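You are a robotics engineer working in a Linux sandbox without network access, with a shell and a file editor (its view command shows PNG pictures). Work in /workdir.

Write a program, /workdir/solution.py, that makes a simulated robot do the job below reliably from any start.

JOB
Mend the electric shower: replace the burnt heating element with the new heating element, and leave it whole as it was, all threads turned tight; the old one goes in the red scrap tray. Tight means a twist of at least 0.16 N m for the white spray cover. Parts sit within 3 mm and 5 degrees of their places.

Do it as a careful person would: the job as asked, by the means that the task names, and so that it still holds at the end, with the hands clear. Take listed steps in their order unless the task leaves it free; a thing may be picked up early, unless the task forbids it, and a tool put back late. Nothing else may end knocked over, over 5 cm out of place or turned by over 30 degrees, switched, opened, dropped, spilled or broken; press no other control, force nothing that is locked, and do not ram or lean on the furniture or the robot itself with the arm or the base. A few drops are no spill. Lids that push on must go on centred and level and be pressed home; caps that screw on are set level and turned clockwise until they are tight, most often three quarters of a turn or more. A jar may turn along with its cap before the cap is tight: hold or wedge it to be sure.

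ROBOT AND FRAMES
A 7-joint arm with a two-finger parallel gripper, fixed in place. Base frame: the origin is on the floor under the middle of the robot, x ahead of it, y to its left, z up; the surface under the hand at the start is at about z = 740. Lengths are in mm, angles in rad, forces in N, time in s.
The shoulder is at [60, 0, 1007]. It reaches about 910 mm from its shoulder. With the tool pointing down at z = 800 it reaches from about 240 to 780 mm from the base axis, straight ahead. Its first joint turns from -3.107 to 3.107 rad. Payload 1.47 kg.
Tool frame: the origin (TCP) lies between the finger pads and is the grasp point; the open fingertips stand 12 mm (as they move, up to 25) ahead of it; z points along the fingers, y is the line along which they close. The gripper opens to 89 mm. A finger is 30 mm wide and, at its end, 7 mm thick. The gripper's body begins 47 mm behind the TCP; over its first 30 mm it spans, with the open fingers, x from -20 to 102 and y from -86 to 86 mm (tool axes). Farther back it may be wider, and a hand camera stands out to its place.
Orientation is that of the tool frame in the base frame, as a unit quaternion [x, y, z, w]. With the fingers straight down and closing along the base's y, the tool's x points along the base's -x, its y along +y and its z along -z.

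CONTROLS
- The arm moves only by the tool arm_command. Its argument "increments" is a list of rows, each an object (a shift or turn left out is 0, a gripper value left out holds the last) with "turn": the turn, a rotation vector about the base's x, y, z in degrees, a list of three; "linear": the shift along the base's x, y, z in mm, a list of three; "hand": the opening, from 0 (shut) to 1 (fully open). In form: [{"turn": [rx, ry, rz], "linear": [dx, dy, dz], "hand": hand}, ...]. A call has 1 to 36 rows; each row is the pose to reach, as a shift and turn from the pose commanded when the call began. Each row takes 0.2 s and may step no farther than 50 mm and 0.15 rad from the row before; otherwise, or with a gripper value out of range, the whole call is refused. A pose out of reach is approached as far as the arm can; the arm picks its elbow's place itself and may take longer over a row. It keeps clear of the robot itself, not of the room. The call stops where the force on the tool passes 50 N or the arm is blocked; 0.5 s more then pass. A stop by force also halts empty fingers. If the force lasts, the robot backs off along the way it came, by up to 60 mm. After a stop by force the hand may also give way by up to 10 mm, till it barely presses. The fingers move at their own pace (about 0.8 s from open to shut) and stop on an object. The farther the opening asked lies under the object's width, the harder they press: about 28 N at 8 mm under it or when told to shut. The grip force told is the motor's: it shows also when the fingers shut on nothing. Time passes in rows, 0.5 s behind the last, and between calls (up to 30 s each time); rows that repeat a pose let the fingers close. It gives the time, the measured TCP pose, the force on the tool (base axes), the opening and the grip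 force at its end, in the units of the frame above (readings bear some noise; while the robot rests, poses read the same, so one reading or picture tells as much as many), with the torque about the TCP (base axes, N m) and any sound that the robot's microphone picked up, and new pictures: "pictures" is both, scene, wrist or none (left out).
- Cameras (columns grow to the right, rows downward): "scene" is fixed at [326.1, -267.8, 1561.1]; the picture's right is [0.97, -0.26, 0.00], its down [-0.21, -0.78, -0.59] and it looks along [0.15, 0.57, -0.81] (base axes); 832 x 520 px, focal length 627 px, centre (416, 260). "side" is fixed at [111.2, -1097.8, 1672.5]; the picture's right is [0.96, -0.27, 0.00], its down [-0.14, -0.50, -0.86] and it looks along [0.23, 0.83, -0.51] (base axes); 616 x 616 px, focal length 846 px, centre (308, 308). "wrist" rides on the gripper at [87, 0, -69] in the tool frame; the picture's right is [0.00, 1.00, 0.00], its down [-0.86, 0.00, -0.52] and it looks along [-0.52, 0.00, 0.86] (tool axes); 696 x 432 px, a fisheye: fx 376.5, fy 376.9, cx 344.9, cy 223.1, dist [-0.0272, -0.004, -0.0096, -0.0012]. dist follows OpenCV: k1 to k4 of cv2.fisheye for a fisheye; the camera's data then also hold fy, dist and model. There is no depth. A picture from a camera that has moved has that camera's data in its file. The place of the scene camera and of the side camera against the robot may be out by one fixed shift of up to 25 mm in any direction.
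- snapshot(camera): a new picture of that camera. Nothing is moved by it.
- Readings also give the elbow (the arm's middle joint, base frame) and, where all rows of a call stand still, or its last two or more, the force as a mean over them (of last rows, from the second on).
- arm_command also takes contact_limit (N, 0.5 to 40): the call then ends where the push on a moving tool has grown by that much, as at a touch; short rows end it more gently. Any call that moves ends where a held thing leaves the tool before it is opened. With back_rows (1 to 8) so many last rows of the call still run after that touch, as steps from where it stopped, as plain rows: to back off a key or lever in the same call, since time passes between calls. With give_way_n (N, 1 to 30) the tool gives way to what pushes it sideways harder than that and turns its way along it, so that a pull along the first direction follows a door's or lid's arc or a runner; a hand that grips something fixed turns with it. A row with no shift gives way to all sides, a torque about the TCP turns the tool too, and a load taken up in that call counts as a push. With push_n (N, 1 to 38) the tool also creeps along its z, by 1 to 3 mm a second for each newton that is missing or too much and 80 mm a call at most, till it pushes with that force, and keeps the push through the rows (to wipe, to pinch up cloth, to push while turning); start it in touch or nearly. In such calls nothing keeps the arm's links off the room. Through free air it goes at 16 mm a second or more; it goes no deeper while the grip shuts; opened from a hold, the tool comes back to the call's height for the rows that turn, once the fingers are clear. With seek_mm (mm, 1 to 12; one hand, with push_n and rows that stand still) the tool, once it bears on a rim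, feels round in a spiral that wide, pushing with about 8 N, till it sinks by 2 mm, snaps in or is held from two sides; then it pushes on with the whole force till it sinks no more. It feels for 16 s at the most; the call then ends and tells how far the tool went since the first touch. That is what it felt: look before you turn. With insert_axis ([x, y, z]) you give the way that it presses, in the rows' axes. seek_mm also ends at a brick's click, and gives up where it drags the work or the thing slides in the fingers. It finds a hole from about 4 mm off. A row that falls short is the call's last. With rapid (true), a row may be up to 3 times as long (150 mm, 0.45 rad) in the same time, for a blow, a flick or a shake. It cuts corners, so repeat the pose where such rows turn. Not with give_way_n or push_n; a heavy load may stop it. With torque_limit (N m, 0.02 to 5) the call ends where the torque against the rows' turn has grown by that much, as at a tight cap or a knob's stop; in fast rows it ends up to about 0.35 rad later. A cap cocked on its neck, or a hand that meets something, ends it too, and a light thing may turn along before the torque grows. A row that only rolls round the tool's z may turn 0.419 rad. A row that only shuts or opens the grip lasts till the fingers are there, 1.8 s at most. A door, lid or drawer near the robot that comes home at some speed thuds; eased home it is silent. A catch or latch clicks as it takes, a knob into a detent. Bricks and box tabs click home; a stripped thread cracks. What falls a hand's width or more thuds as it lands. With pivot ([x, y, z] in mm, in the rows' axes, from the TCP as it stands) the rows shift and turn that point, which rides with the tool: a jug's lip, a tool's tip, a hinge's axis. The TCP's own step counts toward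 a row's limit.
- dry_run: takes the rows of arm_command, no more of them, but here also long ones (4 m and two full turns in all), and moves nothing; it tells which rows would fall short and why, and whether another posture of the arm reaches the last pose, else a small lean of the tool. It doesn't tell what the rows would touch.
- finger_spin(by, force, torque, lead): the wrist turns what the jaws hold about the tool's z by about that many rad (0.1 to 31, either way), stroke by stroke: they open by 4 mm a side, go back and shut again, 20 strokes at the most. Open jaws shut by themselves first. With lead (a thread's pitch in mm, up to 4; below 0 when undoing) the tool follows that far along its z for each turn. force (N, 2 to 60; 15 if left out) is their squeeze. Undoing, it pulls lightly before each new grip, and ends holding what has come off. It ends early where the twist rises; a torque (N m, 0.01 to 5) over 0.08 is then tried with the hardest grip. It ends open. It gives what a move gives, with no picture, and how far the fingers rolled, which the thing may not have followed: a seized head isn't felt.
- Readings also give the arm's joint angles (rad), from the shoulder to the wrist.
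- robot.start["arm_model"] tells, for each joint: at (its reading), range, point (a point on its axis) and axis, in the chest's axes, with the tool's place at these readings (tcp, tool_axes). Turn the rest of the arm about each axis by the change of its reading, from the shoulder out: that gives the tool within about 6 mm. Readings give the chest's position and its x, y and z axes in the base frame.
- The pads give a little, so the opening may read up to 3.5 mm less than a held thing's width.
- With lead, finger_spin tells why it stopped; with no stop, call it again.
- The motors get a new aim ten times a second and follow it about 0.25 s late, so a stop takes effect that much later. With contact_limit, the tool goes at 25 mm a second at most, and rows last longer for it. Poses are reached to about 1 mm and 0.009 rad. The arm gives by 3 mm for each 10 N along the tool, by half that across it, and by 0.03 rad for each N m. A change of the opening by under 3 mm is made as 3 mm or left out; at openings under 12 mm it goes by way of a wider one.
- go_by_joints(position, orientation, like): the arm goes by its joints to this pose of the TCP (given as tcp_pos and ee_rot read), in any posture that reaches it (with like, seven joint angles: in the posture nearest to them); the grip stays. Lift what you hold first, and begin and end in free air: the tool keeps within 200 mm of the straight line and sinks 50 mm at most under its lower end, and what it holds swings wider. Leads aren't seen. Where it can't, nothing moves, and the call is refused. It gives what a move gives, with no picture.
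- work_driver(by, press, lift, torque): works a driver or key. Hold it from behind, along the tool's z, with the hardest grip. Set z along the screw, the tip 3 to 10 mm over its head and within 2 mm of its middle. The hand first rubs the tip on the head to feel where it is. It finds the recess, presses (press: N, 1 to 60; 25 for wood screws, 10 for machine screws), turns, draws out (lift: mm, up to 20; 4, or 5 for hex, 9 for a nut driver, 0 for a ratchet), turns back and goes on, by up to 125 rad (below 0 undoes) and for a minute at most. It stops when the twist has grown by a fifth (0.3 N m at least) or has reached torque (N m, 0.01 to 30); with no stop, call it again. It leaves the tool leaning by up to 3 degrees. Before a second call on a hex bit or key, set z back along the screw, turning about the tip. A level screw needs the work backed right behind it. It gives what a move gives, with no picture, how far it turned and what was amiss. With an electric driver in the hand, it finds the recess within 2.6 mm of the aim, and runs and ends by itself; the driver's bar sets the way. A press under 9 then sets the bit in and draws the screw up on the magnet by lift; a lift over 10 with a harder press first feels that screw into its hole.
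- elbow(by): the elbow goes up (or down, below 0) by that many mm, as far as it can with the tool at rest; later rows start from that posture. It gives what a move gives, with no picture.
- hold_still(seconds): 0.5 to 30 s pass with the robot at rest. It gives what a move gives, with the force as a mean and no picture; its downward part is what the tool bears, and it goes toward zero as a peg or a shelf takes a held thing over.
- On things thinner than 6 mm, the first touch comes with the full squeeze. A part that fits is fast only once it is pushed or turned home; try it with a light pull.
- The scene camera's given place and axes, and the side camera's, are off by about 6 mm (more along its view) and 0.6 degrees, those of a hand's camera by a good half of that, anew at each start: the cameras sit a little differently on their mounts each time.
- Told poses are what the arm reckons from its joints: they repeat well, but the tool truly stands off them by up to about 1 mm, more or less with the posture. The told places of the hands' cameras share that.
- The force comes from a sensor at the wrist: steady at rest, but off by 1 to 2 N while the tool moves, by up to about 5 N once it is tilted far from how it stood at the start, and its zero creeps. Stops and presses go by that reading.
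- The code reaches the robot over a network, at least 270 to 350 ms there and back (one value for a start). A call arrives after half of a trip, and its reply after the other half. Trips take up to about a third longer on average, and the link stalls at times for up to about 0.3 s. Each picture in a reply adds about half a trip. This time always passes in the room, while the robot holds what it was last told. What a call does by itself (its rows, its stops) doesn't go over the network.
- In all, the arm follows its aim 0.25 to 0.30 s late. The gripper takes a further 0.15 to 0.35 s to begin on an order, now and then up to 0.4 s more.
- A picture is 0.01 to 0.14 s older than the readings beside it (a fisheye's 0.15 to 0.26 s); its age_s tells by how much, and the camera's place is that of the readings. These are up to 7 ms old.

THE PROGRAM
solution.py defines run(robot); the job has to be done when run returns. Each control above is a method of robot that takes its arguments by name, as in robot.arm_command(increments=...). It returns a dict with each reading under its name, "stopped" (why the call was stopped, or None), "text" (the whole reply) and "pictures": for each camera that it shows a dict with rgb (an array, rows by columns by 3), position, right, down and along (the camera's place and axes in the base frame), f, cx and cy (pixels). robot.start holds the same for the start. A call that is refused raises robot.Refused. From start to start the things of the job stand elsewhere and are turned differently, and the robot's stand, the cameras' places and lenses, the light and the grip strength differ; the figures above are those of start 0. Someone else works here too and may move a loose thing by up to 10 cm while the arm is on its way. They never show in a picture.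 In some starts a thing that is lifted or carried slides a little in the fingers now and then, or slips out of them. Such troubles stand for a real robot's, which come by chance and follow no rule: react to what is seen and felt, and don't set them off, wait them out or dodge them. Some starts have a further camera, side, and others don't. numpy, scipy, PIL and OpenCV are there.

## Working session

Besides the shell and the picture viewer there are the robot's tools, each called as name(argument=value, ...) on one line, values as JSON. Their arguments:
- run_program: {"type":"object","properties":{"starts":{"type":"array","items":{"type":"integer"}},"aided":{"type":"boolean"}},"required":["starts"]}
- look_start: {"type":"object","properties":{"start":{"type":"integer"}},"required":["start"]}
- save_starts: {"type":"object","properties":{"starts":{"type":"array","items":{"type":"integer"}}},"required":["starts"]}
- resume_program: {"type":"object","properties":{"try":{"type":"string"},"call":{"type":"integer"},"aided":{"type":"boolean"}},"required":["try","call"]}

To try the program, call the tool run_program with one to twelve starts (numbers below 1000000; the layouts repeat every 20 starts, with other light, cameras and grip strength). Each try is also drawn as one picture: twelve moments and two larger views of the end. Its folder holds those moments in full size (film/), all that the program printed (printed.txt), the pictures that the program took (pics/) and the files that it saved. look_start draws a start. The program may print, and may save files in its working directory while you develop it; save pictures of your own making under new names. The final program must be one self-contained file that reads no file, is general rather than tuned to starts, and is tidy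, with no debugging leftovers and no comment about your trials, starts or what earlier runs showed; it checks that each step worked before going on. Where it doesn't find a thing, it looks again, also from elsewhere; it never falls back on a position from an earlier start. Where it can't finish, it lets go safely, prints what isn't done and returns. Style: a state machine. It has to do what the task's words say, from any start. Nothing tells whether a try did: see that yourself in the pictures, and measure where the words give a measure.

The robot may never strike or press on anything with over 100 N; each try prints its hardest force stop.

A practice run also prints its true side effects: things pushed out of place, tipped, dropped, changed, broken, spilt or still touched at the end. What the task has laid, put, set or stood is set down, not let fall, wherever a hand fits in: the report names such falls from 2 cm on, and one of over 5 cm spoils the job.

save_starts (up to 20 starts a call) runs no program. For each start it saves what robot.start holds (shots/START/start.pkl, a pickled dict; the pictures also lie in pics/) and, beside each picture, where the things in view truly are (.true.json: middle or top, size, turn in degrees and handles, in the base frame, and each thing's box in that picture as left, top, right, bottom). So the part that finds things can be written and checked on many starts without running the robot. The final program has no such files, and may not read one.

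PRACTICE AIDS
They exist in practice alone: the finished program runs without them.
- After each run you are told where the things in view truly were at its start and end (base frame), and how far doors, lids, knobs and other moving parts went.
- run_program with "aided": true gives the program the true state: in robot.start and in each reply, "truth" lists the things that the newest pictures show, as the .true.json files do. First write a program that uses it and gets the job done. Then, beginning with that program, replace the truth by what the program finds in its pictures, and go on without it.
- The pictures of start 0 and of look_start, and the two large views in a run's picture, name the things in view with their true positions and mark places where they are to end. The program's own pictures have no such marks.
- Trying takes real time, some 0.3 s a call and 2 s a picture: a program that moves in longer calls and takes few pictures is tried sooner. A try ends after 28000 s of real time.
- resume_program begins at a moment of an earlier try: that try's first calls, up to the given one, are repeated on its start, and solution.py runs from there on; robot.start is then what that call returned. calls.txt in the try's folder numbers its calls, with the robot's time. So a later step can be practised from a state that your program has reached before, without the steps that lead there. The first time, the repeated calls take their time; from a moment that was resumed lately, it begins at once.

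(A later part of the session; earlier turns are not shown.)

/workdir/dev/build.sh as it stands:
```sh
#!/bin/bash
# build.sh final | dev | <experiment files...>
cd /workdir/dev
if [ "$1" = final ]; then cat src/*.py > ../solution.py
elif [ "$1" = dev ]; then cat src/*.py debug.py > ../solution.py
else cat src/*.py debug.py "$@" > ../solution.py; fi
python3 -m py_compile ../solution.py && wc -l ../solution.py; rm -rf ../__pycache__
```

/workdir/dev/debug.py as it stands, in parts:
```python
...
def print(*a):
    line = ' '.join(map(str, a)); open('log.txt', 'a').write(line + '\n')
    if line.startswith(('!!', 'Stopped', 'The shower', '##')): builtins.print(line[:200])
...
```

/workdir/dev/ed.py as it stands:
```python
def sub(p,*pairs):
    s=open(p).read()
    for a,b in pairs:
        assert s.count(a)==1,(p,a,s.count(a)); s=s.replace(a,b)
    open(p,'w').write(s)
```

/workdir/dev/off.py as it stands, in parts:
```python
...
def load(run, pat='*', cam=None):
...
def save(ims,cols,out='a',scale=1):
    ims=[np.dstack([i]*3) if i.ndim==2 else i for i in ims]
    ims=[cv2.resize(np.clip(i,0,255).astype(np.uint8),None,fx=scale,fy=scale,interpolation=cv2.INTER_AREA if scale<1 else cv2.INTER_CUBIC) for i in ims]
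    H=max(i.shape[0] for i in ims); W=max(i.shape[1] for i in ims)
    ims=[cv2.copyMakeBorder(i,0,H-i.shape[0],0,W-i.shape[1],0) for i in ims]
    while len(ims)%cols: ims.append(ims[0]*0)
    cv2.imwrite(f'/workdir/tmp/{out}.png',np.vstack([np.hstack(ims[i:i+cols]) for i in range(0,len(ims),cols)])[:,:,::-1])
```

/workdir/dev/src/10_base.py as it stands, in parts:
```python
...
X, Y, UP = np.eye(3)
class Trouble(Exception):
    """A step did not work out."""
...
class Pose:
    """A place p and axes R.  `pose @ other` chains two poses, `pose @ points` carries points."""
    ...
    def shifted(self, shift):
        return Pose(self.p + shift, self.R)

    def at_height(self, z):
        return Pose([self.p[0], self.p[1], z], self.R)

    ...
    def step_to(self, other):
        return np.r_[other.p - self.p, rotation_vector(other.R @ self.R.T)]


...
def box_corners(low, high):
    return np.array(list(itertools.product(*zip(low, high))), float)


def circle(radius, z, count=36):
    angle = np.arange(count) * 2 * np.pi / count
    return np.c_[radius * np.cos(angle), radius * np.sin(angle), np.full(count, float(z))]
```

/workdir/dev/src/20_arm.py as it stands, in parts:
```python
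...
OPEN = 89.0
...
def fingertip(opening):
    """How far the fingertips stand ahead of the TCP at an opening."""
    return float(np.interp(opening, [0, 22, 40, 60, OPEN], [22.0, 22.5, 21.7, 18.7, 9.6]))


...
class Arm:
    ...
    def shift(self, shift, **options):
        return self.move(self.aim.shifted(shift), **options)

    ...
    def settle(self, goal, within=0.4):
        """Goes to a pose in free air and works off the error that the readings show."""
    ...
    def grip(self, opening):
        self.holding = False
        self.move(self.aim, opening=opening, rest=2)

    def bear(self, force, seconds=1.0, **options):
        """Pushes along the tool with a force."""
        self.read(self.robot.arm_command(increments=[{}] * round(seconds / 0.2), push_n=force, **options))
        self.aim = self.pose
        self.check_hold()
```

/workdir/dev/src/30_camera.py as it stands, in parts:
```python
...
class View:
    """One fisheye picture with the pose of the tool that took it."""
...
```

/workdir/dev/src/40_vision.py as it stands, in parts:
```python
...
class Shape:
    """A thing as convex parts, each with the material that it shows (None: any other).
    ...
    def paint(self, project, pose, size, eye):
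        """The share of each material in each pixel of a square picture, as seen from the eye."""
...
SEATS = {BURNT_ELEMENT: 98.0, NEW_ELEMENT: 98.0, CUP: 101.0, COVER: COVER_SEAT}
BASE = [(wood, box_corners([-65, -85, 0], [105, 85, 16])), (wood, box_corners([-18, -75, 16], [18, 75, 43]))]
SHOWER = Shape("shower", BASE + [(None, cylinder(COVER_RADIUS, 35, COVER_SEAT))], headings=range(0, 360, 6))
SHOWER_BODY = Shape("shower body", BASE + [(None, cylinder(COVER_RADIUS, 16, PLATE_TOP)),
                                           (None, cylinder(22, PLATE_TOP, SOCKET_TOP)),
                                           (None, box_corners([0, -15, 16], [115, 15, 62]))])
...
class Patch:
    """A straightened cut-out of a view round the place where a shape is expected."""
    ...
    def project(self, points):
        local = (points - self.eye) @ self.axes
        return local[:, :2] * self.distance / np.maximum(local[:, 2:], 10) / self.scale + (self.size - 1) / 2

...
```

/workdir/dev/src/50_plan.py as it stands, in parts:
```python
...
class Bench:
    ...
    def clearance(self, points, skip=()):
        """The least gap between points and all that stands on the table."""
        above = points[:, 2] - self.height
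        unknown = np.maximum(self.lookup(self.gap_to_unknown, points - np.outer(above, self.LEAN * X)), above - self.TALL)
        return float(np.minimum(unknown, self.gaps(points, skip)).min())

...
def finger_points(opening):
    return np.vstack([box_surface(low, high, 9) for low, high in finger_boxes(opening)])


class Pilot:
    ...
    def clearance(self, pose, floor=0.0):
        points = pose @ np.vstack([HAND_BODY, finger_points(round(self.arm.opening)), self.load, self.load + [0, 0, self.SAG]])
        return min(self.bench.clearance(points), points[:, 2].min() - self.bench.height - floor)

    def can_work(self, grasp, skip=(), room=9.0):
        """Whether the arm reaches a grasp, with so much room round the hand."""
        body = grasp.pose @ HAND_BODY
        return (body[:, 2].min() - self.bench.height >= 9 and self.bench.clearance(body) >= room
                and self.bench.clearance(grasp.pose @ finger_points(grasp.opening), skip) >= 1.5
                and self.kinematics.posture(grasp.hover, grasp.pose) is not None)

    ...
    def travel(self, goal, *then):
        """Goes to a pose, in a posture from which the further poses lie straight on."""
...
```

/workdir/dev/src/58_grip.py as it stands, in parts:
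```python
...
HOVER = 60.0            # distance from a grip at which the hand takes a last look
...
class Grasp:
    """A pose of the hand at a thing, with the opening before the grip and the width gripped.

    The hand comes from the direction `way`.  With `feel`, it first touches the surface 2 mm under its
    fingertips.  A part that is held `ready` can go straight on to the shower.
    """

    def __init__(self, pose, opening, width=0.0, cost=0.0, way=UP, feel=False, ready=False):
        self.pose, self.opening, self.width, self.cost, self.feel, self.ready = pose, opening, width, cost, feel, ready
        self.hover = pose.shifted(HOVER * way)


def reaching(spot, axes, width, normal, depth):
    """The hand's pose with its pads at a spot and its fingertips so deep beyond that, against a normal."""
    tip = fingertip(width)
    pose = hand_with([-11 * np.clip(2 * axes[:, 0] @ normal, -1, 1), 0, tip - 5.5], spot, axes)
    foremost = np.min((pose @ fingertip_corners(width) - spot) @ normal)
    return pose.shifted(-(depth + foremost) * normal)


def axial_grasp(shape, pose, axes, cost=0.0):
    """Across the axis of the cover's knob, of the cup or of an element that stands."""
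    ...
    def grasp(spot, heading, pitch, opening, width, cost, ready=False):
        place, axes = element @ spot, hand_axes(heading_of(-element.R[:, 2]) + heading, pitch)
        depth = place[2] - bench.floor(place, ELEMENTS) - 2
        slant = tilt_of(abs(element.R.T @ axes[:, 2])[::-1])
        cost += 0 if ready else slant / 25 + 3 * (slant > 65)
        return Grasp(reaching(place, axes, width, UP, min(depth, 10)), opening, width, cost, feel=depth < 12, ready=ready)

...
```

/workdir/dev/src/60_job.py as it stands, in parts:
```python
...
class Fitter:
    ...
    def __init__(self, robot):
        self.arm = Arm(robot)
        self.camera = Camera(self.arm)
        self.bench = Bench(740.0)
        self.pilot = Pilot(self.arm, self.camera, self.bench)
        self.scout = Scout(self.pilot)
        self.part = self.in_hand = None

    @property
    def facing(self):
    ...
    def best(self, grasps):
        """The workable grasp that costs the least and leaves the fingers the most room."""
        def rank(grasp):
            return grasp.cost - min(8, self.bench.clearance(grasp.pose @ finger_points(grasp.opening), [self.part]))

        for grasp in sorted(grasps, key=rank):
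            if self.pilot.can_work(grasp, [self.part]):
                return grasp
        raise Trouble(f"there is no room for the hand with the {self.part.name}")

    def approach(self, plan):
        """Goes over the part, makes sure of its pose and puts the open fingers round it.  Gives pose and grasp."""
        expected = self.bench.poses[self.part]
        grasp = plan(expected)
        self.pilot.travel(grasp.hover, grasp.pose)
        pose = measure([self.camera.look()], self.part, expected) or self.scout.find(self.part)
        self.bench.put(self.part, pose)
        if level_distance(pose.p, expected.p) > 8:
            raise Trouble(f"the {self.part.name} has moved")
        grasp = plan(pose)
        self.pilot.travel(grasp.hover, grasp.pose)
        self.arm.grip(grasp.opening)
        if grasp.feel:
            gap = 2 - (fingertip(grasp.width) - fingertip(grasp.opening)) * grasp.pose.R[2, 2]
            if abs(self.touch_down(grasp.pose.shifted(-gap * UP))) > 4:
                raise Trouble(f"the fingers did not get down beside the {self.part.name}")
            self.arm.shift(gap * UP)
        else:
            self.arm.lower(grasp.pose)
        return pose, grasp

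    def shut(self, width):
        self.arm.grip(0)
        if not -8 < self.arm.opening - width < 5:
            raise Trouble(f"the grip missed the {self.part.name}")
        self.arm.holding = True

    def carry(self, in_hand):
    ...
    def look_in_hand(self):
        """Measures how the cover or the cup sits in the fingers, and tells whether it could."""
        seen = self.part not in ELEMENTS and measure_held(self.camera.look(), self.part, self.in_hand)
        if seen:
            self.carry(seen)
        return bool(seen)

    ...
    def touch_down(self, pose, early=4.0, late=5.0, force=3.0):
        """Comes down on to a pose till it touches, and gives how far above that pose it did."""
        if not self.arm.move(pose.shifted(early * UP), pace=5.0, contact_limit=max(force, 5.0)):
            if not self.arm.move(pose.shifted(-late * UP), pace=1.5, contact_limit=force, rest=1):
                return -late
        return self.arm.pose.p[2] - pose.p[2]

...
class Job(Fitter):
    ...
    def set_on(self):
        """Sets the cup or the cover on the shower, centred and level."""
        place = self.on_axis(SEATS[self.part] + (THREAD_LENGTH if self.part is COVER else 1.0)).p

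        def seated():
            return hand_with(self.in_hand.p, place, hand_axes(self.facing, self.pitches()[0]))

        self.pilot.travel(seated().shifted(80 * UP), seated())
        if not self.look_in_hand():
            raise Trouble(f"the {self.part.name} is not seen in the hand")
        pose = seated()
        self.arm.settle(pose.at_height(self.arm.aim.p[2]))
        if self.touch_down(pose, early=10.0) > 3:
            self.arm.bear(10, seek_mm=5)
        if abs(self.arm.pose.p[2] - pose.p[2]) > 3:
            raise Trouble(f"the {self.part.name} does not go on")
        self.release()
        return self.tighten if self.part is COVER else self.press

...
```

```bash
cd /workdir/runs; sed -n '/== locate new/,/== press new/p' 037_start9/log.txt | cut -c1-165; echo ------; sed -n '/== pick spray/,$p' 037_start13/log.txt | cut -c1-220
```

```text
== locate new t=346 call 148
   measure 23 new heating element at [540.7 152.1 751.3] tilt 90.0 err [-0.3  0.1  2.3] (yaw 85.0 tilt 90) agree [0.67 0.51]
   recognise 23 new heating element at [540.7 152.1 751.3] tilt 90.0 err [-0.3  0.1  2.3] (yaw 85.0 tilt 90) agree [0.67 0.51]
== pick new t=364 call 154
   grasp [541.06 155.19 768.96] pitch 35 heading -96 68 54 cost 4.2 feel 
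   measure 26 new heating element at [540.8 154.1 751.3] tilt 90.0 err [-0.2  2.1  2.3] (yaw 85.0 tilt 90) agree [0.66 0.62]
   grasp [540.69 153.13 768.96] pitch 35 heading -94 68 54 cost 3.4 feel 
   touch 5.5 [540.8 153.9 769.7] F [-0.5  3.1  0.6]
!! 3 pick: the fingers did not get down beside the new heating element | p [541. 154. 770.] op 68 call 160
   q [ 1.49  1.35 -1.31  1.74  0.75  1.27  1.64] ['pick', 'approach']
== recover new t=380 call 160
   release new heating element [540.8 153.9 769.7] T 0.05
== locate new t=385 call 163
   UNWIND [506.5 142.4 888.5] [ 2.44  0.18 -2.01  2.6   0.78  0.11 -0.6 ]
   unwound [ 0.37  0.05 -0.07  1.56  0.01  1.53 -0.  ]
   measure 27 new heating element at [540.6 152.5 751.3] tilt 90.0 err [-0.4  0.5  2.3] (yaw 85.0 tilt 90) agree [0.68 0.48]
   recognise 27 new heating element at [540.6 152.5 751.3] tilt 90.0 err [-0.4  0.5  2.3] (yaw 85.0 tilt 90) agree [0.68 0.48]
== pick new t=406 call 172
   grasp [540.84 155.6  768.96] pitch 35 heading -95 68 54 cost 4.2 feel 
   measure 30 new heating element at [541.  153.8 751.3] tilt 90.0 err [0.  1.8 2.3] (yaw 85.0 tilt 90) agree [0.66 0.61]
   grasp [540.97 152.86 768.96] pitch 35 heading -94 68 54 cost 3.4 feel 
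   touch 6.8 [540.8 152.6 771. ] F [0.2 2.3 0.3]
!! 3 pick: the fingers did not get down beside the new heating element | p [541. 153. 771.] op 68 call 177
   q [ 0.81  0.67 -0.34  1.78 -0.33  1.09  2.35] ['pick', 'approach']
== recover new t=421 call 177
   release new heating element [540.8 152.6 771. ] T 0.03
== locate new t=426 call 180
   measure 31 new heating element at [541.  152.8 751.3] tilt 90.0 err [0.  0.8 2.3] (yaw 85.0 tilt 90) agree [0.7  0.51]
   recognise 31 new heating element at [541.  152.8 751.3] tilt 90.0 err [0.  0.8 2.3] (yaw 85.0 tilt 90) agree [0.7  0.51]
== pick new t=438 call 186
   grasp [540.92 151.84 768.96] pitch 35 heading -95 68 54 cost 3.4 feel 
   measure 34 new heating element at [541.2 153.4 751.3] tilt 90.0 err [0.2 1.4 2.3] (yaw 85.0 tilt 90) agree [0.69 0.62]
   grasp [541.09 152.51 768.96] pitch 35 heading -94 68 54 cost 3.4 feel 
   touch 5.1 [542.1 153.9 769.3] F [-0.4  2.6  0.4]
!! 3 pick: the fingers did not get down beside the new heating element | p [542. 154. 769.] op 68 call 192
   q [ 1.47  1.27 -1.25  1.74  0.65  1.21  1.71] ['pick', 'approach']
== recover new t=455 call 192
   release new heating element [542.1 153.9 769.3] T 0.09
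== locate new t=460 call 195
   UNWIND [506.8 141.3 888.7] [ 2.65  0.14 -2.25  2.63  0.59  0.08 -0.46]
   unwound [ 0.42  0.06 -0.12  1.55  0.01  1.53 -0.01]
   measure 35 new heating element at [540.8 152.3 751.3] tilt 90.0 err [-0.2  0.3  2.3] (yaw 85.0 tilt 90) agree [0.69 0.53]
   recognise 35 new heating element at [540.8 152.3 751.3] tilt 90.0 err [-0.2  0.3  2.3] (yaw 85.0 tilt 90) agree [0.69 0.53]
== pick new t=482 call 204
   grasp [541.05 155.37 768.96] pitch 35 heading -96 68 54 cost 4.2 feel 
   measure 38 new heating element at [540.9 153.7 751.3] tilt 90.0 err [-0.1  1.7  2.3] (yaw 85.0 tilt 90) agree [0.68 0.61]
   grasp [541.1  156.77 768.96] pitch 35 heading -94 68 54 cost 4.2 feel 
   touch 2.9 [540.8 157.5 767.1] F [-0.5  1.8 -0.1]
   shut 46.4 gf 27.3 p [541.8 157.2 774.4]
== park new t=503 call 213
   parking [340.  430.  742.3] heading -93 pitch 35
   touch 4.6 [340.2 431.8 774.5] F [ 0.2  0.6 -0.2]
   release new heating element [340.2 431.8 774.5] T -0.02
== locate new t=517 call 219
   measure 39 new heating element at [335.9 426.5 751.3] tilt 90.0 err [-0.1  0.5  2.3] (yaw 88.0 tilt 90) agree [0.74 0.52]
   recognise 39 new heating element at [335.9 426.5 751.3] tilt 90.0 err [-0.1  0.5  2.3] (yaw 88.0 tilt 90) agree [0.74 0.52]
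== pick new t=531 call 225
   grasp [364.5  425.46 769.47] pitch 55 heading 178 38 20 cost -2.0 feel ready
   measure 42 new heating element at [337.9 426.7 751.3] tilt 90.0 err [1.9 0.7 2.3] (yaw 88.0 tilt 90) agree [0.76 0.62]
   grasp [366.42 425.72 769.47] pitch 55 heading 178 38 20 cost -2.0 feel ready
   touch -0.7 [367.1 426.4 766.4] F [1.4 1.1 1.1]
   shut 20.4 gf 27.7 p [366.9 426.6 768.4]
== plug new t=560 call 235
   tap True [551.8  85.9 868.6] aimed [551.81  85.71 859.88] F [-0.6 -0.3  0.2] 
   touch 0.7 [551.8  85.9 868.6] F [-0.6 -0.3  0.2]
   pins 43 (array([ 0.41, -0.56,  0.  ]), array([17.08, -0.56, 56.77])) [0.54] ([571.0, 50.0, 856.0], 1)
   holes [-2.21  0.2   0.  ]
   tap True [551.1  50.2 873.5] aimed [550.29  50.47 873.1 ] F [ 0.9 -0.2 -0.6] 
   tap True [551.4  50.4 870.7] aimed [551.1  50.2 866.5] F [-0.1  0.6  0.3] 
   release new heating element [551.4  50.4 870.7] T -0.03
== press new t=590 call 251
------
== pick spray t=580 call 242
   grasp [320.1  389.65 844.83] pitch -0 heading 0 58 40.0 cost 0.0  ready
   measure 34 spray cover at [320.2 389.8 789.4] tilt 0.2 err [-0.8 -0.2  2.4] (yaw 146.0 tilt 0) 
   grasp [320.38 389.61 844.4 ] pitch -0 heading 0 58 40.0 cost 0.0  ready
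   shut 39.2 gf 27.8 p [320.3 388.8 844.9]
== set_on spray t=594 call 249
   in hand True 35 [-0.37  0.1  28.86] pitch 0.2 at [569.9 349.2 933.9] tilt 0.3 err [-0.1  0.2  1.9] (yaw 146.0 tilt 0) [0.98]
   touch 3.6 [569.9 349.8 919.7] F [ 0.1  0.  -0.4]
   bear 10 [569.7 349.6 919.3] F [-0.46 -0.24  6.41] : [[1.0, 0.0, 0.0003], [0.0, 1.0, -0.0002], [-0.0003, 0.0002, 1.0]]
!! 5 set_on: the spray cover does not go on | p [570. 350. 919.] op 39 call 259
   q [ 0.63  0.53 -0.04  1.46  0.01  1.13  0.62] ['set_on']
== recover spray t=629 call 259
== park spray t=630 call 260
   parking [320.  390.  742.2] heading 0 pitch 0
   in hand True 36 [-0.65  0.14 32.43] pitch 1.0 at [326.  380.1 816.2] tilt 0.9 err [-0.   0.1  2.2] (yaw 145.0 tilt 1) [0.98]
   touch -0.0 [319.9 390.8 851.8] F [ 0.6 -0.1 -0.1]
   release spray cover [319.9 390.8 851.8] T -0.01
== pick spray t=645 call 267
   grasp [319.8  390.58 844.87] pitch 0 heading 0 58 40.0 cost 0.0  ready
   measure 37 spray cover at [320.3 390.7 789.7] tilt 0.1 err [ 0.3 -0.3  2.7] (yaw 146.0 tilt 0) 
   grasp [320.27 390.61 844.73] pitch 0 heading 0 58 40.0 cost 0.0  ready
   shut 39.2 gf 27.8 p [320.5 390.7 845.5]
== set_on spray t=658 call 274
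   in hand True 38 [-0.61  0.06 26.04] pitch -0.2 at [569.  349.5 937.4] tilt 0.1 err [-0.  -0.5  2.4] (yaw 146.0 tilt 0) [0.98]
   touch 0.2 [570.4 350.  913.4] F [-1.3 -0.7  0.2]
   release spray cover [570.4 350.  913.4] T 0.01
== tighten spray t=678 call 283
   measure 39 spray cover at [570.  349.7 857.9] tilt 0.1 err [-0.  -0.3  1.9] (yaw 146.0 tilt 0) 
   tight at (1.65, -1) -0.23
   release spray cover [570.  349.9 908.3] T 0.29
== inspect spray t=796 call 329
   inspect (array([-0.25, -0.32, -0.18]), 0.05213269552953843)
The shower is mended.
```

```bash
cd /workdir/runs; sed -n '/== park spray/,/== pull blue/p' 037_start10/log.txt | cut -c1-165; echo -----;  sed -n '/== park spray/,/== pull blue/p' 037_start15/log.txt | cut -c1-165; echo -----; sed -n '/== pick spray/,/== set_on/p' 037_start4/log.txt | cut -c1-165; grep -c UNWIND 037_*/log.txt | tr '\n' ' '
```

```text
== park spray t=237 call 92
   parking [300. 370. 742.] heading -0 pitch -0
!! 0 park: the part has slipped from the fingers | p [ 526.  352. 1010.] op 0 call 93
   q [ 0.77  0.38 -0.15  1.42  0.06  1.34  1.43] ['park', 'travel', '_drop_trace', 'trace', 'check_hold']
    : [179.0, 103.9, 1259.9] | joints allow a turn about the tool's z of: [1.745, -4.712] | 
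== recover spray t=239 call 93
   release spray cover [ 525.5  351.9 1009.5] T 0.02
== locate spray t=244 call 96
   recognise 16 spray cover at [570.1 348.6 857.4] tilt 0.7 err [ 0.1 -1.4  1.4] (yaw 92.0 tilt 0) agree [0.77]
== unscrew spray t=258 call 102
   measure 19 spray cover at [570.7 348.8 858.1] tilt 0.7 err [ 0.7 -1.2  2.1] (yaw 92.0 tilt 0) 
== park spray t=286 call 116
   parking [300. 370. 742.] heading -0 pitch -0
   in hand True 20 [ 0.01  0.09 25.53] pitch -0.3 at [300.4 370.3 824.9] tilt 0.1 err [-0.6 -0.7  1.9] (yaw 147.0 tilt 0) [0.77]
   touch 0.0 [300.7 370.4 844.7] F [-0.5 -0.2  0.3]
   release spray cover [300.7 370.4 844.7] T 0.02
== pull blue t=301 call 123
-----
== park spray t=229 call 88
   parking [320.  510.  742.2] heading 0 pitch -0
!! 0 park: the part has slipped from the fingers | p [ 545.  321. 1010.] op 0 call 89
   q [ 0.58  0.36  0.    1.45 -0.01  1.33  1.52] ['park', 'travel', '_drop_trace', 'trace', 'check_hold']
    : [188.0, 85.0, 1261.9] | joints allow a turn about the tool's z of: [1.571, -4.712] | 
== recover spray t=231 call 89
   release spray cover [ 544.7  321.2 1009.5] T 0.0
== locate spray t=237 call 92
   recognise 16 spray cover at [569.8 299.7 857.6] tilt 0.5 err [-0.2 -0.3  1.6] (yaw 87.0 tilt 0) agree [0.81]
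== unscrew spray t=250 call 98
   measure 19 spray cover at [570.2 300.  857.7] tilt 0.5 err [ 0.2 -0.   1.7] (yaw 87.0 tilt 0) 
== park spray t=273 call 108
   parking [320.  510.  742.2] heading 0 pitch -0
   in hand True 20 [ 0.14  0.03 25.07] pitch -0.2 at [319.6 510.2 824.4] tilt 0.3 err [-0.4 -0.8  1.4] (yaw 147.0 tilt 0) [0.81]
   touch 0.3 [319.7 510.8 844.7] F [-0.8  0.1  0.8]
   release spray cover [319.7 510.8 844.7] T 0.01
== pull blue t=288 call 115
-----
== pick spray t=556 call 246
   grasp [ 300.2  -350.28  845.26] pitch 0 heading 0 58 40.0 cost 0.0  ready
   measure 34 spray cover at [ 300.9 -350.   789.8] tilt 0.1 err [ 0.9 -0.   2.8] (yaw -146.0 tilt 0) 
   grasp [ 300.75 -350.08  844.76] pitch 0 heading 0 58 40.0 cost 0.0  ready
!! 5 pick: the grip missed the spray cover | p [ 300. -350.  845.] op 0 call 252
   q [-0.44  0.04 -0.53  2.38  0.04  0.72 -1.  ] ['pick', 'shut']
== recover spray t=568 call 252
   release spray cover [ 300.1 -349.8  844.6] T 0.0
== locate spray t=573 call 255
   measure 35 spray cover at [ 389.8 -343.6  790. ] tilt 0.0 err [-0.2  0.4  3. ] (yaw -146.0 tilt 0) 
   recognise 35 spray cover at [ 389.8 -343.6  790. ] tilt 0.0 err [-0.2  0.4  3. ] (yaw -146.0 tilt 0) agree [0.72]
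   measure 38 spray cover at [ 390.1 -343.6  789.6] tilt 0.0 err [0.1 0.4 2.6] (yaw -146.0 tilt 0) 
   recognise 38 spray cover at [ 390.1 -343.6  789.6] tilt 0.0 err [0.1 0.4 2.6] (yaw -146.0 tilt 0) agree [0.8]
== pick spray t=599 call 267
   grasp [ 390.12 -343.62  844.61] pitch 0 heading 0 58 40.0 cost 0.0  ready
   UNWIND [ 358.8 -414.   988.8] [ 0.16  0.32 -1.24  1.82  0.32  1.23  0.85]
   unwound [-0.82  0.06 -0.13  1.56  0.01  1.53 -0.  ]
   measure 41 spray cover at [ 390.3 -343.8  790. ] tilt 0.0 err [0.3 0.2 3. ] (yaw -146.0 tilt 0) 
   grasp [ 390.26 -343.79  845.  ] pitch 0 heading 0 58 40.0 cost 0.0  ready
   shut 39.2 gf 27.5 p [ 389.9 -344.1  845.3]
== set_on spray t=620 call 277
037_start0/log.txt:2 037_start10/log.txt:0 037_start13/log.txt:1 037_start15/log.txt:1 037_start3/log.txt:1 037_start4/log.txt:2 037_start8/log.txt:1 037_start9/log.txt:2 
```

```bash
cd /workdir/dev; cat > q3.py <<'E'
from off import *
def overlay(v,items,crop=None,scale=2):
    im=cv2.resize(np.clip(v.rgb*1.4,0,255).astype(np.uint8),None,fx=scale,fy=scale,interpolation=cv2.INTER_CUBIC)
    for pts,col in items:
        if len(pts)==8:
            for i in range(8):
                for b in (1,2,4):
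                    if i&b==0:
                        l=v.project(np.linspace(pts[i],pts[i|b],12)); cv2.polylines(im,[((l+.5)*scale*16).astype(np.int32)],False,col,1,cv2.LINE_AA,4)
        else:
            for p in v.project(pts): cv2.circle(im,tuple(((p+.5)*scale).astype(int)),1,col,-1)
    return im if crop is None else im[crop[1]*scale:crop[3]*scale,crop[0]*scale:crop[2]*scale]
if __name__=='__main__':
    ims=[]
    for v in load('037_start9',[26,24]):
        sh=Pose(*v.d['shower'])
        ims.append(overlay(v,[(sh@p,(0,255,255)) for _,p in SHOWER_BODY.parts],crop=(100,0,600,400),scale=2))
    save(ims,2,scale=0.78)
E
python3 q3.py
```

```text
(no output)
```

View /workdir/tmp/a.png

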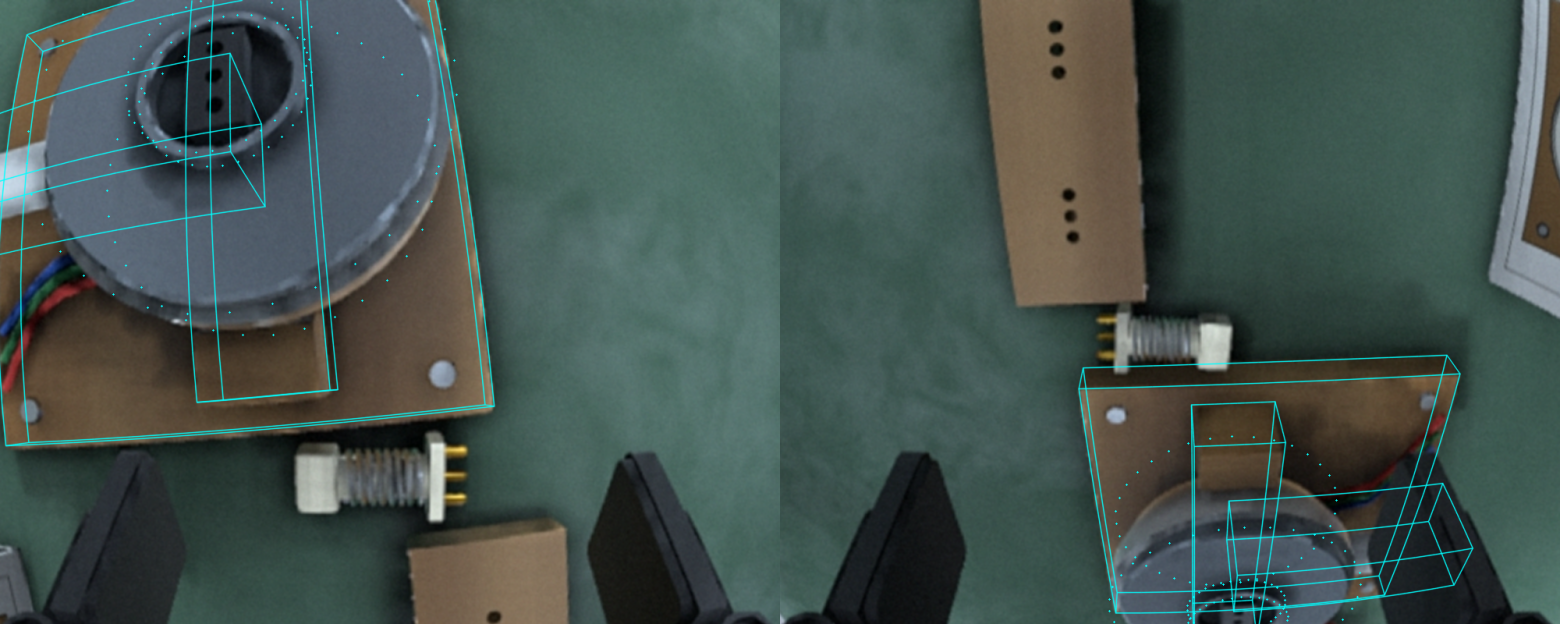

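```bash
cd /workdir/dev; cat > q4.py <<'E'
from off import *
from scipy.optimize import minimize
for run in ('037_start9','037_start10','037_start8'):
    vs=load(run,'locate-examine')[3:9]+load(run,'gauge-calibrate')[3:5]; cam=vs[0].camera
    vs=[View(v.d['pic'],v.hand,v.d['opening'],cam) for v in vs]
    sh=Pose(*load(run,'locate-examine')[0].d['shower'])
    ps=[Patch(v,SHOWER_BODY,sh.p+20*UP) for v in vs]
    def cost(x):
        S=Shape('s',[(wood,box_corners([x[0],x[1],0],[x[2],x[3],x[4]]))]+SHOWER_BODY.parts[1:])
        c=0
        for p in ps:
            pa=S.paint(p.project,sh,p.size,p.eye); hid=Shape('h',[(wood,q) for k,q in SHOWER_BODY.parts[2:]]).paint(p.project,sh,p.size,p.eye)
            c+=(np.square(cv2.GaussianBlur((pa-p.seen)*p.clear*(1-hid),(0,0),1.0))).sum()
        return c
    r=minimize(cost,[-65,-85,105,85,16],method='Powell',options=dict(xtol=.05,ftol=1e-4,maxfev=400))
    print(run,r.x,r.fun,cost([-65,-85,105,85,16]),sh.p)
E
python3 q4.py
```

```text
037_start9 [-64.87 -85.17 105.91  85.13  13.27] 6331.79 6367.733 [570.08  49.76 742.3 ]
037_start10 [-64.53 -84.8  105.89  85.37  12.15] 4913.6904 5001.002 [569.83 348.93 742.  ]
037_start8 [-63.89 -85.87 105.85  85.14  14.79] 5149.13 5220.9854 [570.23 348.99 741.4 ]
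```

```bash
cd /workdir/dev; sed -n 155,163p /workdir/runs/037_start9/calls.txt | cut -c1-200; cat > e12.py <<'E'
def run(robot):
    import cv2
    for cam in ('wrist','scene'):
        r=robot.snapshot(camera=cam); print('##',r['tcp_pos'],r['force'],r['opening'])
    r=robot.arm_command(increments=[{"linear":[0,0,-1.0*i]} for i in range(1,5)]+[{"linear":[0,0,-4]}]*3); print('##',r['tcp_pos'],r['force'],r.get('mean force'),r['wrist_torque'],r['ee_rot'])
    robot.snapshot(camera='wrist')
E
./build.sh e12.py
```

```text
155 370.8 s arm_command
156 371.1 s snapshot
157 372.8 s arm_command
158 374.6 s arm_command
159 378.1 s arm_command
160 379.7 s arm_command
161 381.8 s arm_command
162 383.1 s arm_command
163 384.6 s arm_command
1744 ../solution.py
```

resume_program(try="037_start9", call=160, aided=true)

```text
start 9: the program crashed; ended at 380 s after 1 calls; force stops 0; side effects: none; picture: runs/038_start9/film.png
truly, at the start (base frame, mm): new heating element middle [541.0, 152.0, 749.0], turned 85.0 degrees; white spray cover middle [570.0, 50.0, 850.0], turned -90.0 degrees; red scrap tray top [626.0, -150.0, 744.0], turned -75.0 degrees; element board middle [510.0, 240.0, 749.0], turned -90.0 degrees
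truly, at the end (base frame, mm): new heating element middle [541.0, 152.0, 749.0], turned 85.0 degrees; blue chamber cup middle [318.0, 269.0, 771.0], turned -90.0 degrees; white spray cover middle [421.0, -170.0, 787.0], turned 174.0 degrees; burnt heating element middle [627.0, -157.0, 753.0], turned 14.0 degrees; red scrap tray top [626.0, -150.0, 744.0], turned -75.0 degrees; element board middle [510.0, 240.0, 749.0], turned -90.0 degrees; red scrap tray middle [626.0, -150.0, 754.0], turned -75.0 degrees; leaflet middle [785.0, 385.0, 873.0], turned -91.0 degrees
Traceback (most recent call last):
  File "solution.py", line 1742, in run
    r=robot.snapshot(camera=cam); print('##',r['tcp_pos'],r['force'],r['opening'])
                                             ~^^^^^^^^^^^
KeyError: 'tcp_pos'
```

```bash
cd /workdir/dev; cat > e12.py <<'E'
def run(robot):
    r=robot.start; print('##',r['tcp_pos'],r['force'],r['opening'],r['ee_rot'])
    for cam in ('wrist','scene'): robot.snapshot(camera=cam)
    for k in range(3):
        r=robot.arm_command(increments=[{"linear":[0,0,-1.0*i]} for i in range(1,3)]+[{"linear":[0,0,-2]}]*4); print('##',r['tcp_pos'],r['force'],r.get('mean force'),r['wrist_torque'],r['ee_rot'])
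    robot.snapshot(camera='wrist')
E
./build.sh e12.py
```

```text
1744 ../solution.py
```

resume_program(try="037_start9", call=160, aided=true)

```text
start 9: the program ran to its end; ended at 388 s after 6 calls; force stops 0; side effects: none; picture: runs/039_start9/film.png
truly, at the start (base frame, mm): new heating element middle [541.0, 152.0, 749.0], turned 85.0 degrees; white spray cover middle [570.0, 50.0, 850.0], turned -90.0 degrees; red scrap tray top [626.0, -150.0, 744.0], turned -75.0 degrees; element board middle [510.0, 240.0, 749.0], turned -90.0 degrees
truly, at the end (base frame, mm): new heating element middle [541.0, 152.0, 749.0], turned 85.0 degrees; blue chamber cup middle [318.0, 269.0, 771.0], turned -90.0 degrees; white spray cover middle [421.0, -170.0, 787.0], turned 174.0 degrees; burnt heating element middle [627.0, -157.0, 753.0], turned 14.0 degrees; red scrap tray top [626.0, -150.0, 744.0], turned -75.0 degrees; element board middle [510.0, 240.0, 749.0], turned -90.0 degrees; red scrap tray middle [626.0, -150.0, 754.0], turned -75.0 degrees; leaflet middle [785.0, 385.0, 873.0], turned -91.0 degrees
## [540.7, 153.8, 769.7] [-0.5, 3.1, 0.6] 68.0 [-0.652, 0.696, -0.205, -0.22]
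## [540.7, 153.5, 769.6] [-0.2, 3.6, 2.7] [-0.28, 3.52, 2.57] [-0.25, -0.17, 0.11] [-0.653, 0.696, -0.206, -0.219]
## [541.8, 153.1, 768.8] [0.6, 3.2, 5.1] [0.57, 3.2, 5.09] [-0.29, -0.22, 0.1] [-0.652, 0.696, -0.209, -0.218]
## [542.6, 152.9, 768.2] [1.9, 2.5, 7.9] [1.8, 2.48, 7.99] [-0.27, -0.3, 0.07] [-0.651, 0.696, -0.211, -0.216]
```

```bash
cd /workdir/dev; ls /workdir/runs/039_start9/pics; python3 mont.py /workdir/runs/039_start9/pics/*wrist.png -c 2 -s 1.6 -r 120 130 600 432 -g 1.6
```

```text
195_wrist.json
195_wrist.png
196_scene.json
196_scene.png
200_wrist.json
200_wrist.png
```

View /workdir/tmp/a.png

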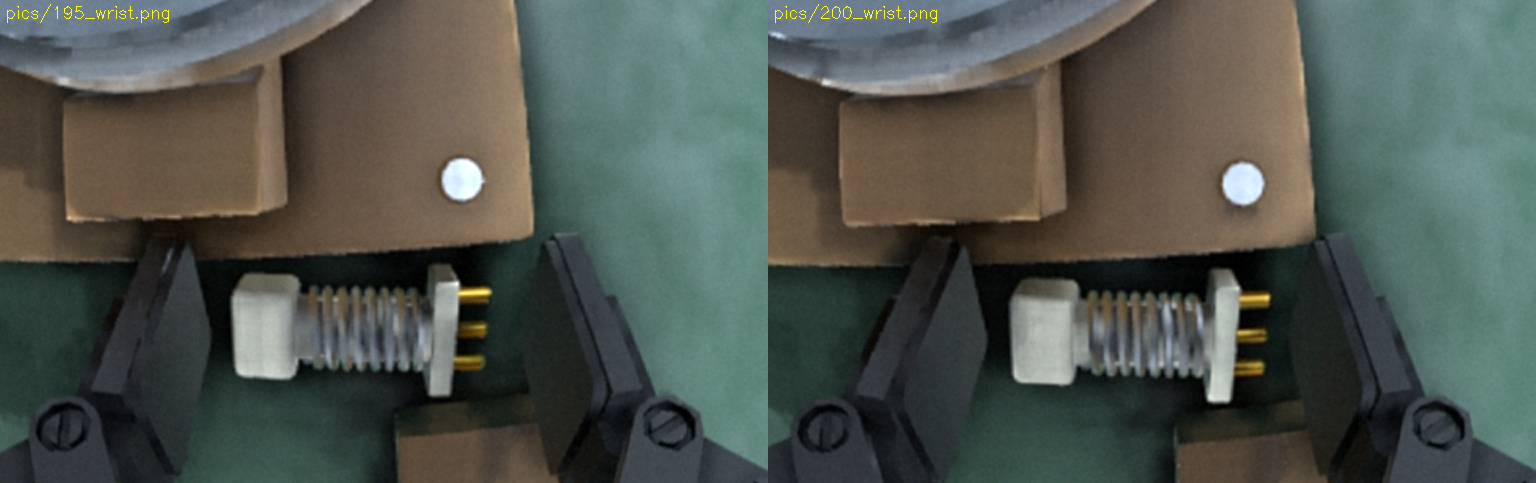

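```bash
cd /workdir/dev; python3 - <<'E'
from off import *
for r in sorted(glob.glob('/workdir/runs/03[67]_*')):
    run=os.path.basename(r); a=load(run,[0])[0].d['mount'][0]; v=load(run,[15])[0]; print(run,a,v.d['mount'][0]-a,'height %.1f'%v.d['height'], [l.split('[')[1][:14] for l in open(r+'/log.txt') if l.startswith('   holes [')])
E
```

```text
036_start0 [ 86.2    0.39 -69.5 ] [-4.82  0.24  0.95] height 741.9 []
036_start13 [ 87.7   0.4 -69.2] [-3.88 -1.68 -0.04] height 742.2 ['-0.57 -0.37  0', '-0.51 -0.28  0']
036_start15 [ 86.    0.3 -69.4] [ 0.46 -1.14 -1.36] height 742.2 []
036_start6 [ 85.8   -0.28 -69.4 ] [ 0.03 -1.86  3.97] height 740.1 ['-1.7  -0.27  0']
036_start7 [ 87.7  -0.1 -69.3] [-3.99 -1.22 -7.44] height 743.0 ['-1.84 -0.16  0', '-2.07 -0.05  0', '-1.91  0.19  0']
036_start9 [ 86.4  -0.6 -69.3] [-0.21 -0.48 -1.05] height 742.3 []
037_start0 [ 86.2    0.39 -69.5 ] [-4.89 -0.14  0.85] height 741.9 ['-0.46  0.18  0']
037_start10 [ 86.24   0.49 -69.13] [-3.25 -2.23  0.63] height 742.0 ['-1.61 -0.23  0']
037_start13 [ 87.7   0.4 -69.2] [-3.99 -1.47 -0.16] height 742.2 ['-1.87  0.1   0']
037_start15 [ 86.    0.3 -69.4] [ 0.23 -1.43 -1.58] height 742.2 ['-2.16 -0.01  0']
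037_start3 [ 86.1   -0.54 -69.4 ] [-2.75  2.67  0.03] height 741.9 ['-2.66  0.53  0']
037_start4 [ 87.4   0.5 -69.4] [-3.75  0.63 -2.54] height 742.7 ['-2.04 -0.34  0']
037_start8 [ 87.04   0.79 -69.53] [ 4.22 -4.13 -0.94] height 741.4 ['-2.89 -0.53  0']
037_start9 [ 86.4  -0.6 -69.3] [-0.38 -0.51 -1.05] height 742.3 ['-2.21  0.2   0']
```

```bash
cd /workdir/dev; python3 - <<'E'
from ed import sub
sub('src/20_arm.py',("[0, 22, 40, 60, OPEN], [22.0, 22.5, 21.7, 18.7, 9.6]","[0, 22, 40, 60, 75, OPEN], [24.0, 24.5, 23.7, 20.7, 16.8, 11.6]"))
sub('src/40_vision.py',("[105, 85, 16])), (wood","[105, 85, 17])), (wood"))
sub('src/58_grip.py',
('''    The hand comes from the direction `way`.  With `feel`, it first touches the surface 2 mm under its
    fingertips.  A part that is held `ready` can go straight on to the shower.
''','''    The hand comes from the direction `way`.  With `feel`, it first dips to touch the surface that is to be
    2 mm under its shut fingertips.  A part that is held `ready` can go straight on to the shower.
'''),
('''        self.hover = pose.shifted(HOVER * way)
''','''        self.hover = pose.shifted(HOVER * way)
        self.dip = feel * (2 + (fingertip(opening) - fingertip(width)) * pose.R[2, 2])

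    @cached_property
    def fingers(self):
        """Points of the open fingers where they come the lowest."""
        return self.pose.shifted(-max(self.dip - 2, 0) * UP) @ finger_points(self.opening)

    def resembles(self, other):
        step = self.pose.step_to(other.pose)
        return np.linalg.norm(step[:3]) < 3.5 and np.linalg.norm(step[3:]) < 0.15
'''))
sub('src/50_plan.py',("self.bench.clearance(grasp.pose @ finger_points(grasp.opening), skip)","self.bench.clearance(grasp.fingers, skip)"))
sub('src/60_job.py',
('''        self.part = self.in_hand = None
''','''        self.part = self.in_hand = None
        self.failed_grasps = []
'''),
('''        """The workable grasp that costs the least and leaves the fingers the most room."""
        def rank(grasp):
            return grasp.cost - min(8, self.bench.clearance(grasp.pose @ finger_points(grasp.opening), [self.part]))
''','''        """The workable grasp that costs the least, leaves the fingers the most room and has not failed before."""
        def rank(grasp):
            failures = sum(map(grasp.resembles, self.failed_grasps))
            return grasp.cost + 2 * failures - min(8, self.bench.clearance(grasp.fingers, [self.part]))
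'''),
('''        self.arm.grip(grasp.opening)
        if grasp.feel:
            gap = 2 - (fingertip(grasp.width) - fingertip(grasp.opening)) * grasp.pose.R[2, 2]
            if abs(self.touch_down(grasp.pose.shifted(-gap * UP))) > 4:
                raise Trouble(f"the fingers did not get down beside the {self.part.name}")
            self.arm.shift(gap * UP)
''','''        self.arm.grip(grasp.opening)
        self.failed_grasps.append(grasp)        # till it holds
        if grasp.feel:
            if abs(self.touch_down(grasp.pose.shifted(-grasp.dip * UP))) > 3:
                raise Trouble(f"the fingers did not get down beside the {self.part.name}")
            self.arm.shift(grasp.dip * UP)
'''),
('''        self.arm.holding = True
''','''        self.arm.holding, self.failed_grasps = True, []
'''),
('''        pose = seated()
        self.arm.settle(pose.at_height(self.arm.aim.p[2]))
        if self.touch_down(pose, early=10.0) > 3:
            self.arm.bear(10, seek_mm=5)
        if abs(self.arm.pose.p[2] - pose.p[2]) > 3:
            raise Trouble(f"the {self.part.name} does not go on")
''','''        self.arm.settle(seated().at_height(self.arm.aim.p[2]))
        self.touch_down(seated(), early=10.0)
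        if not is_on():
            self.arm.bear(10, seek_mm=5)
            if not is_on():
                raise Trouble(f"the {self.part.name} does not go on")
'''),
('''        self.pilot.travel(seated().shifted(80 * UP), seated())
''','''        def is_on():
            self.look_in_hand()
            return abs(self.arm.pose.p[2] - seated().p[2]) < 3

        self.pilot.travel(seated().shifted(80 * UP), seated())
'''))
E
echo "DROPS.update({0:0.6,1:0.6,2:0.6,3:0.6,4:0.6,5:0.6,'range':(20,420)})" > drops.py; ./build.sh drops.py
```

```text
1755 ../solution.py
```

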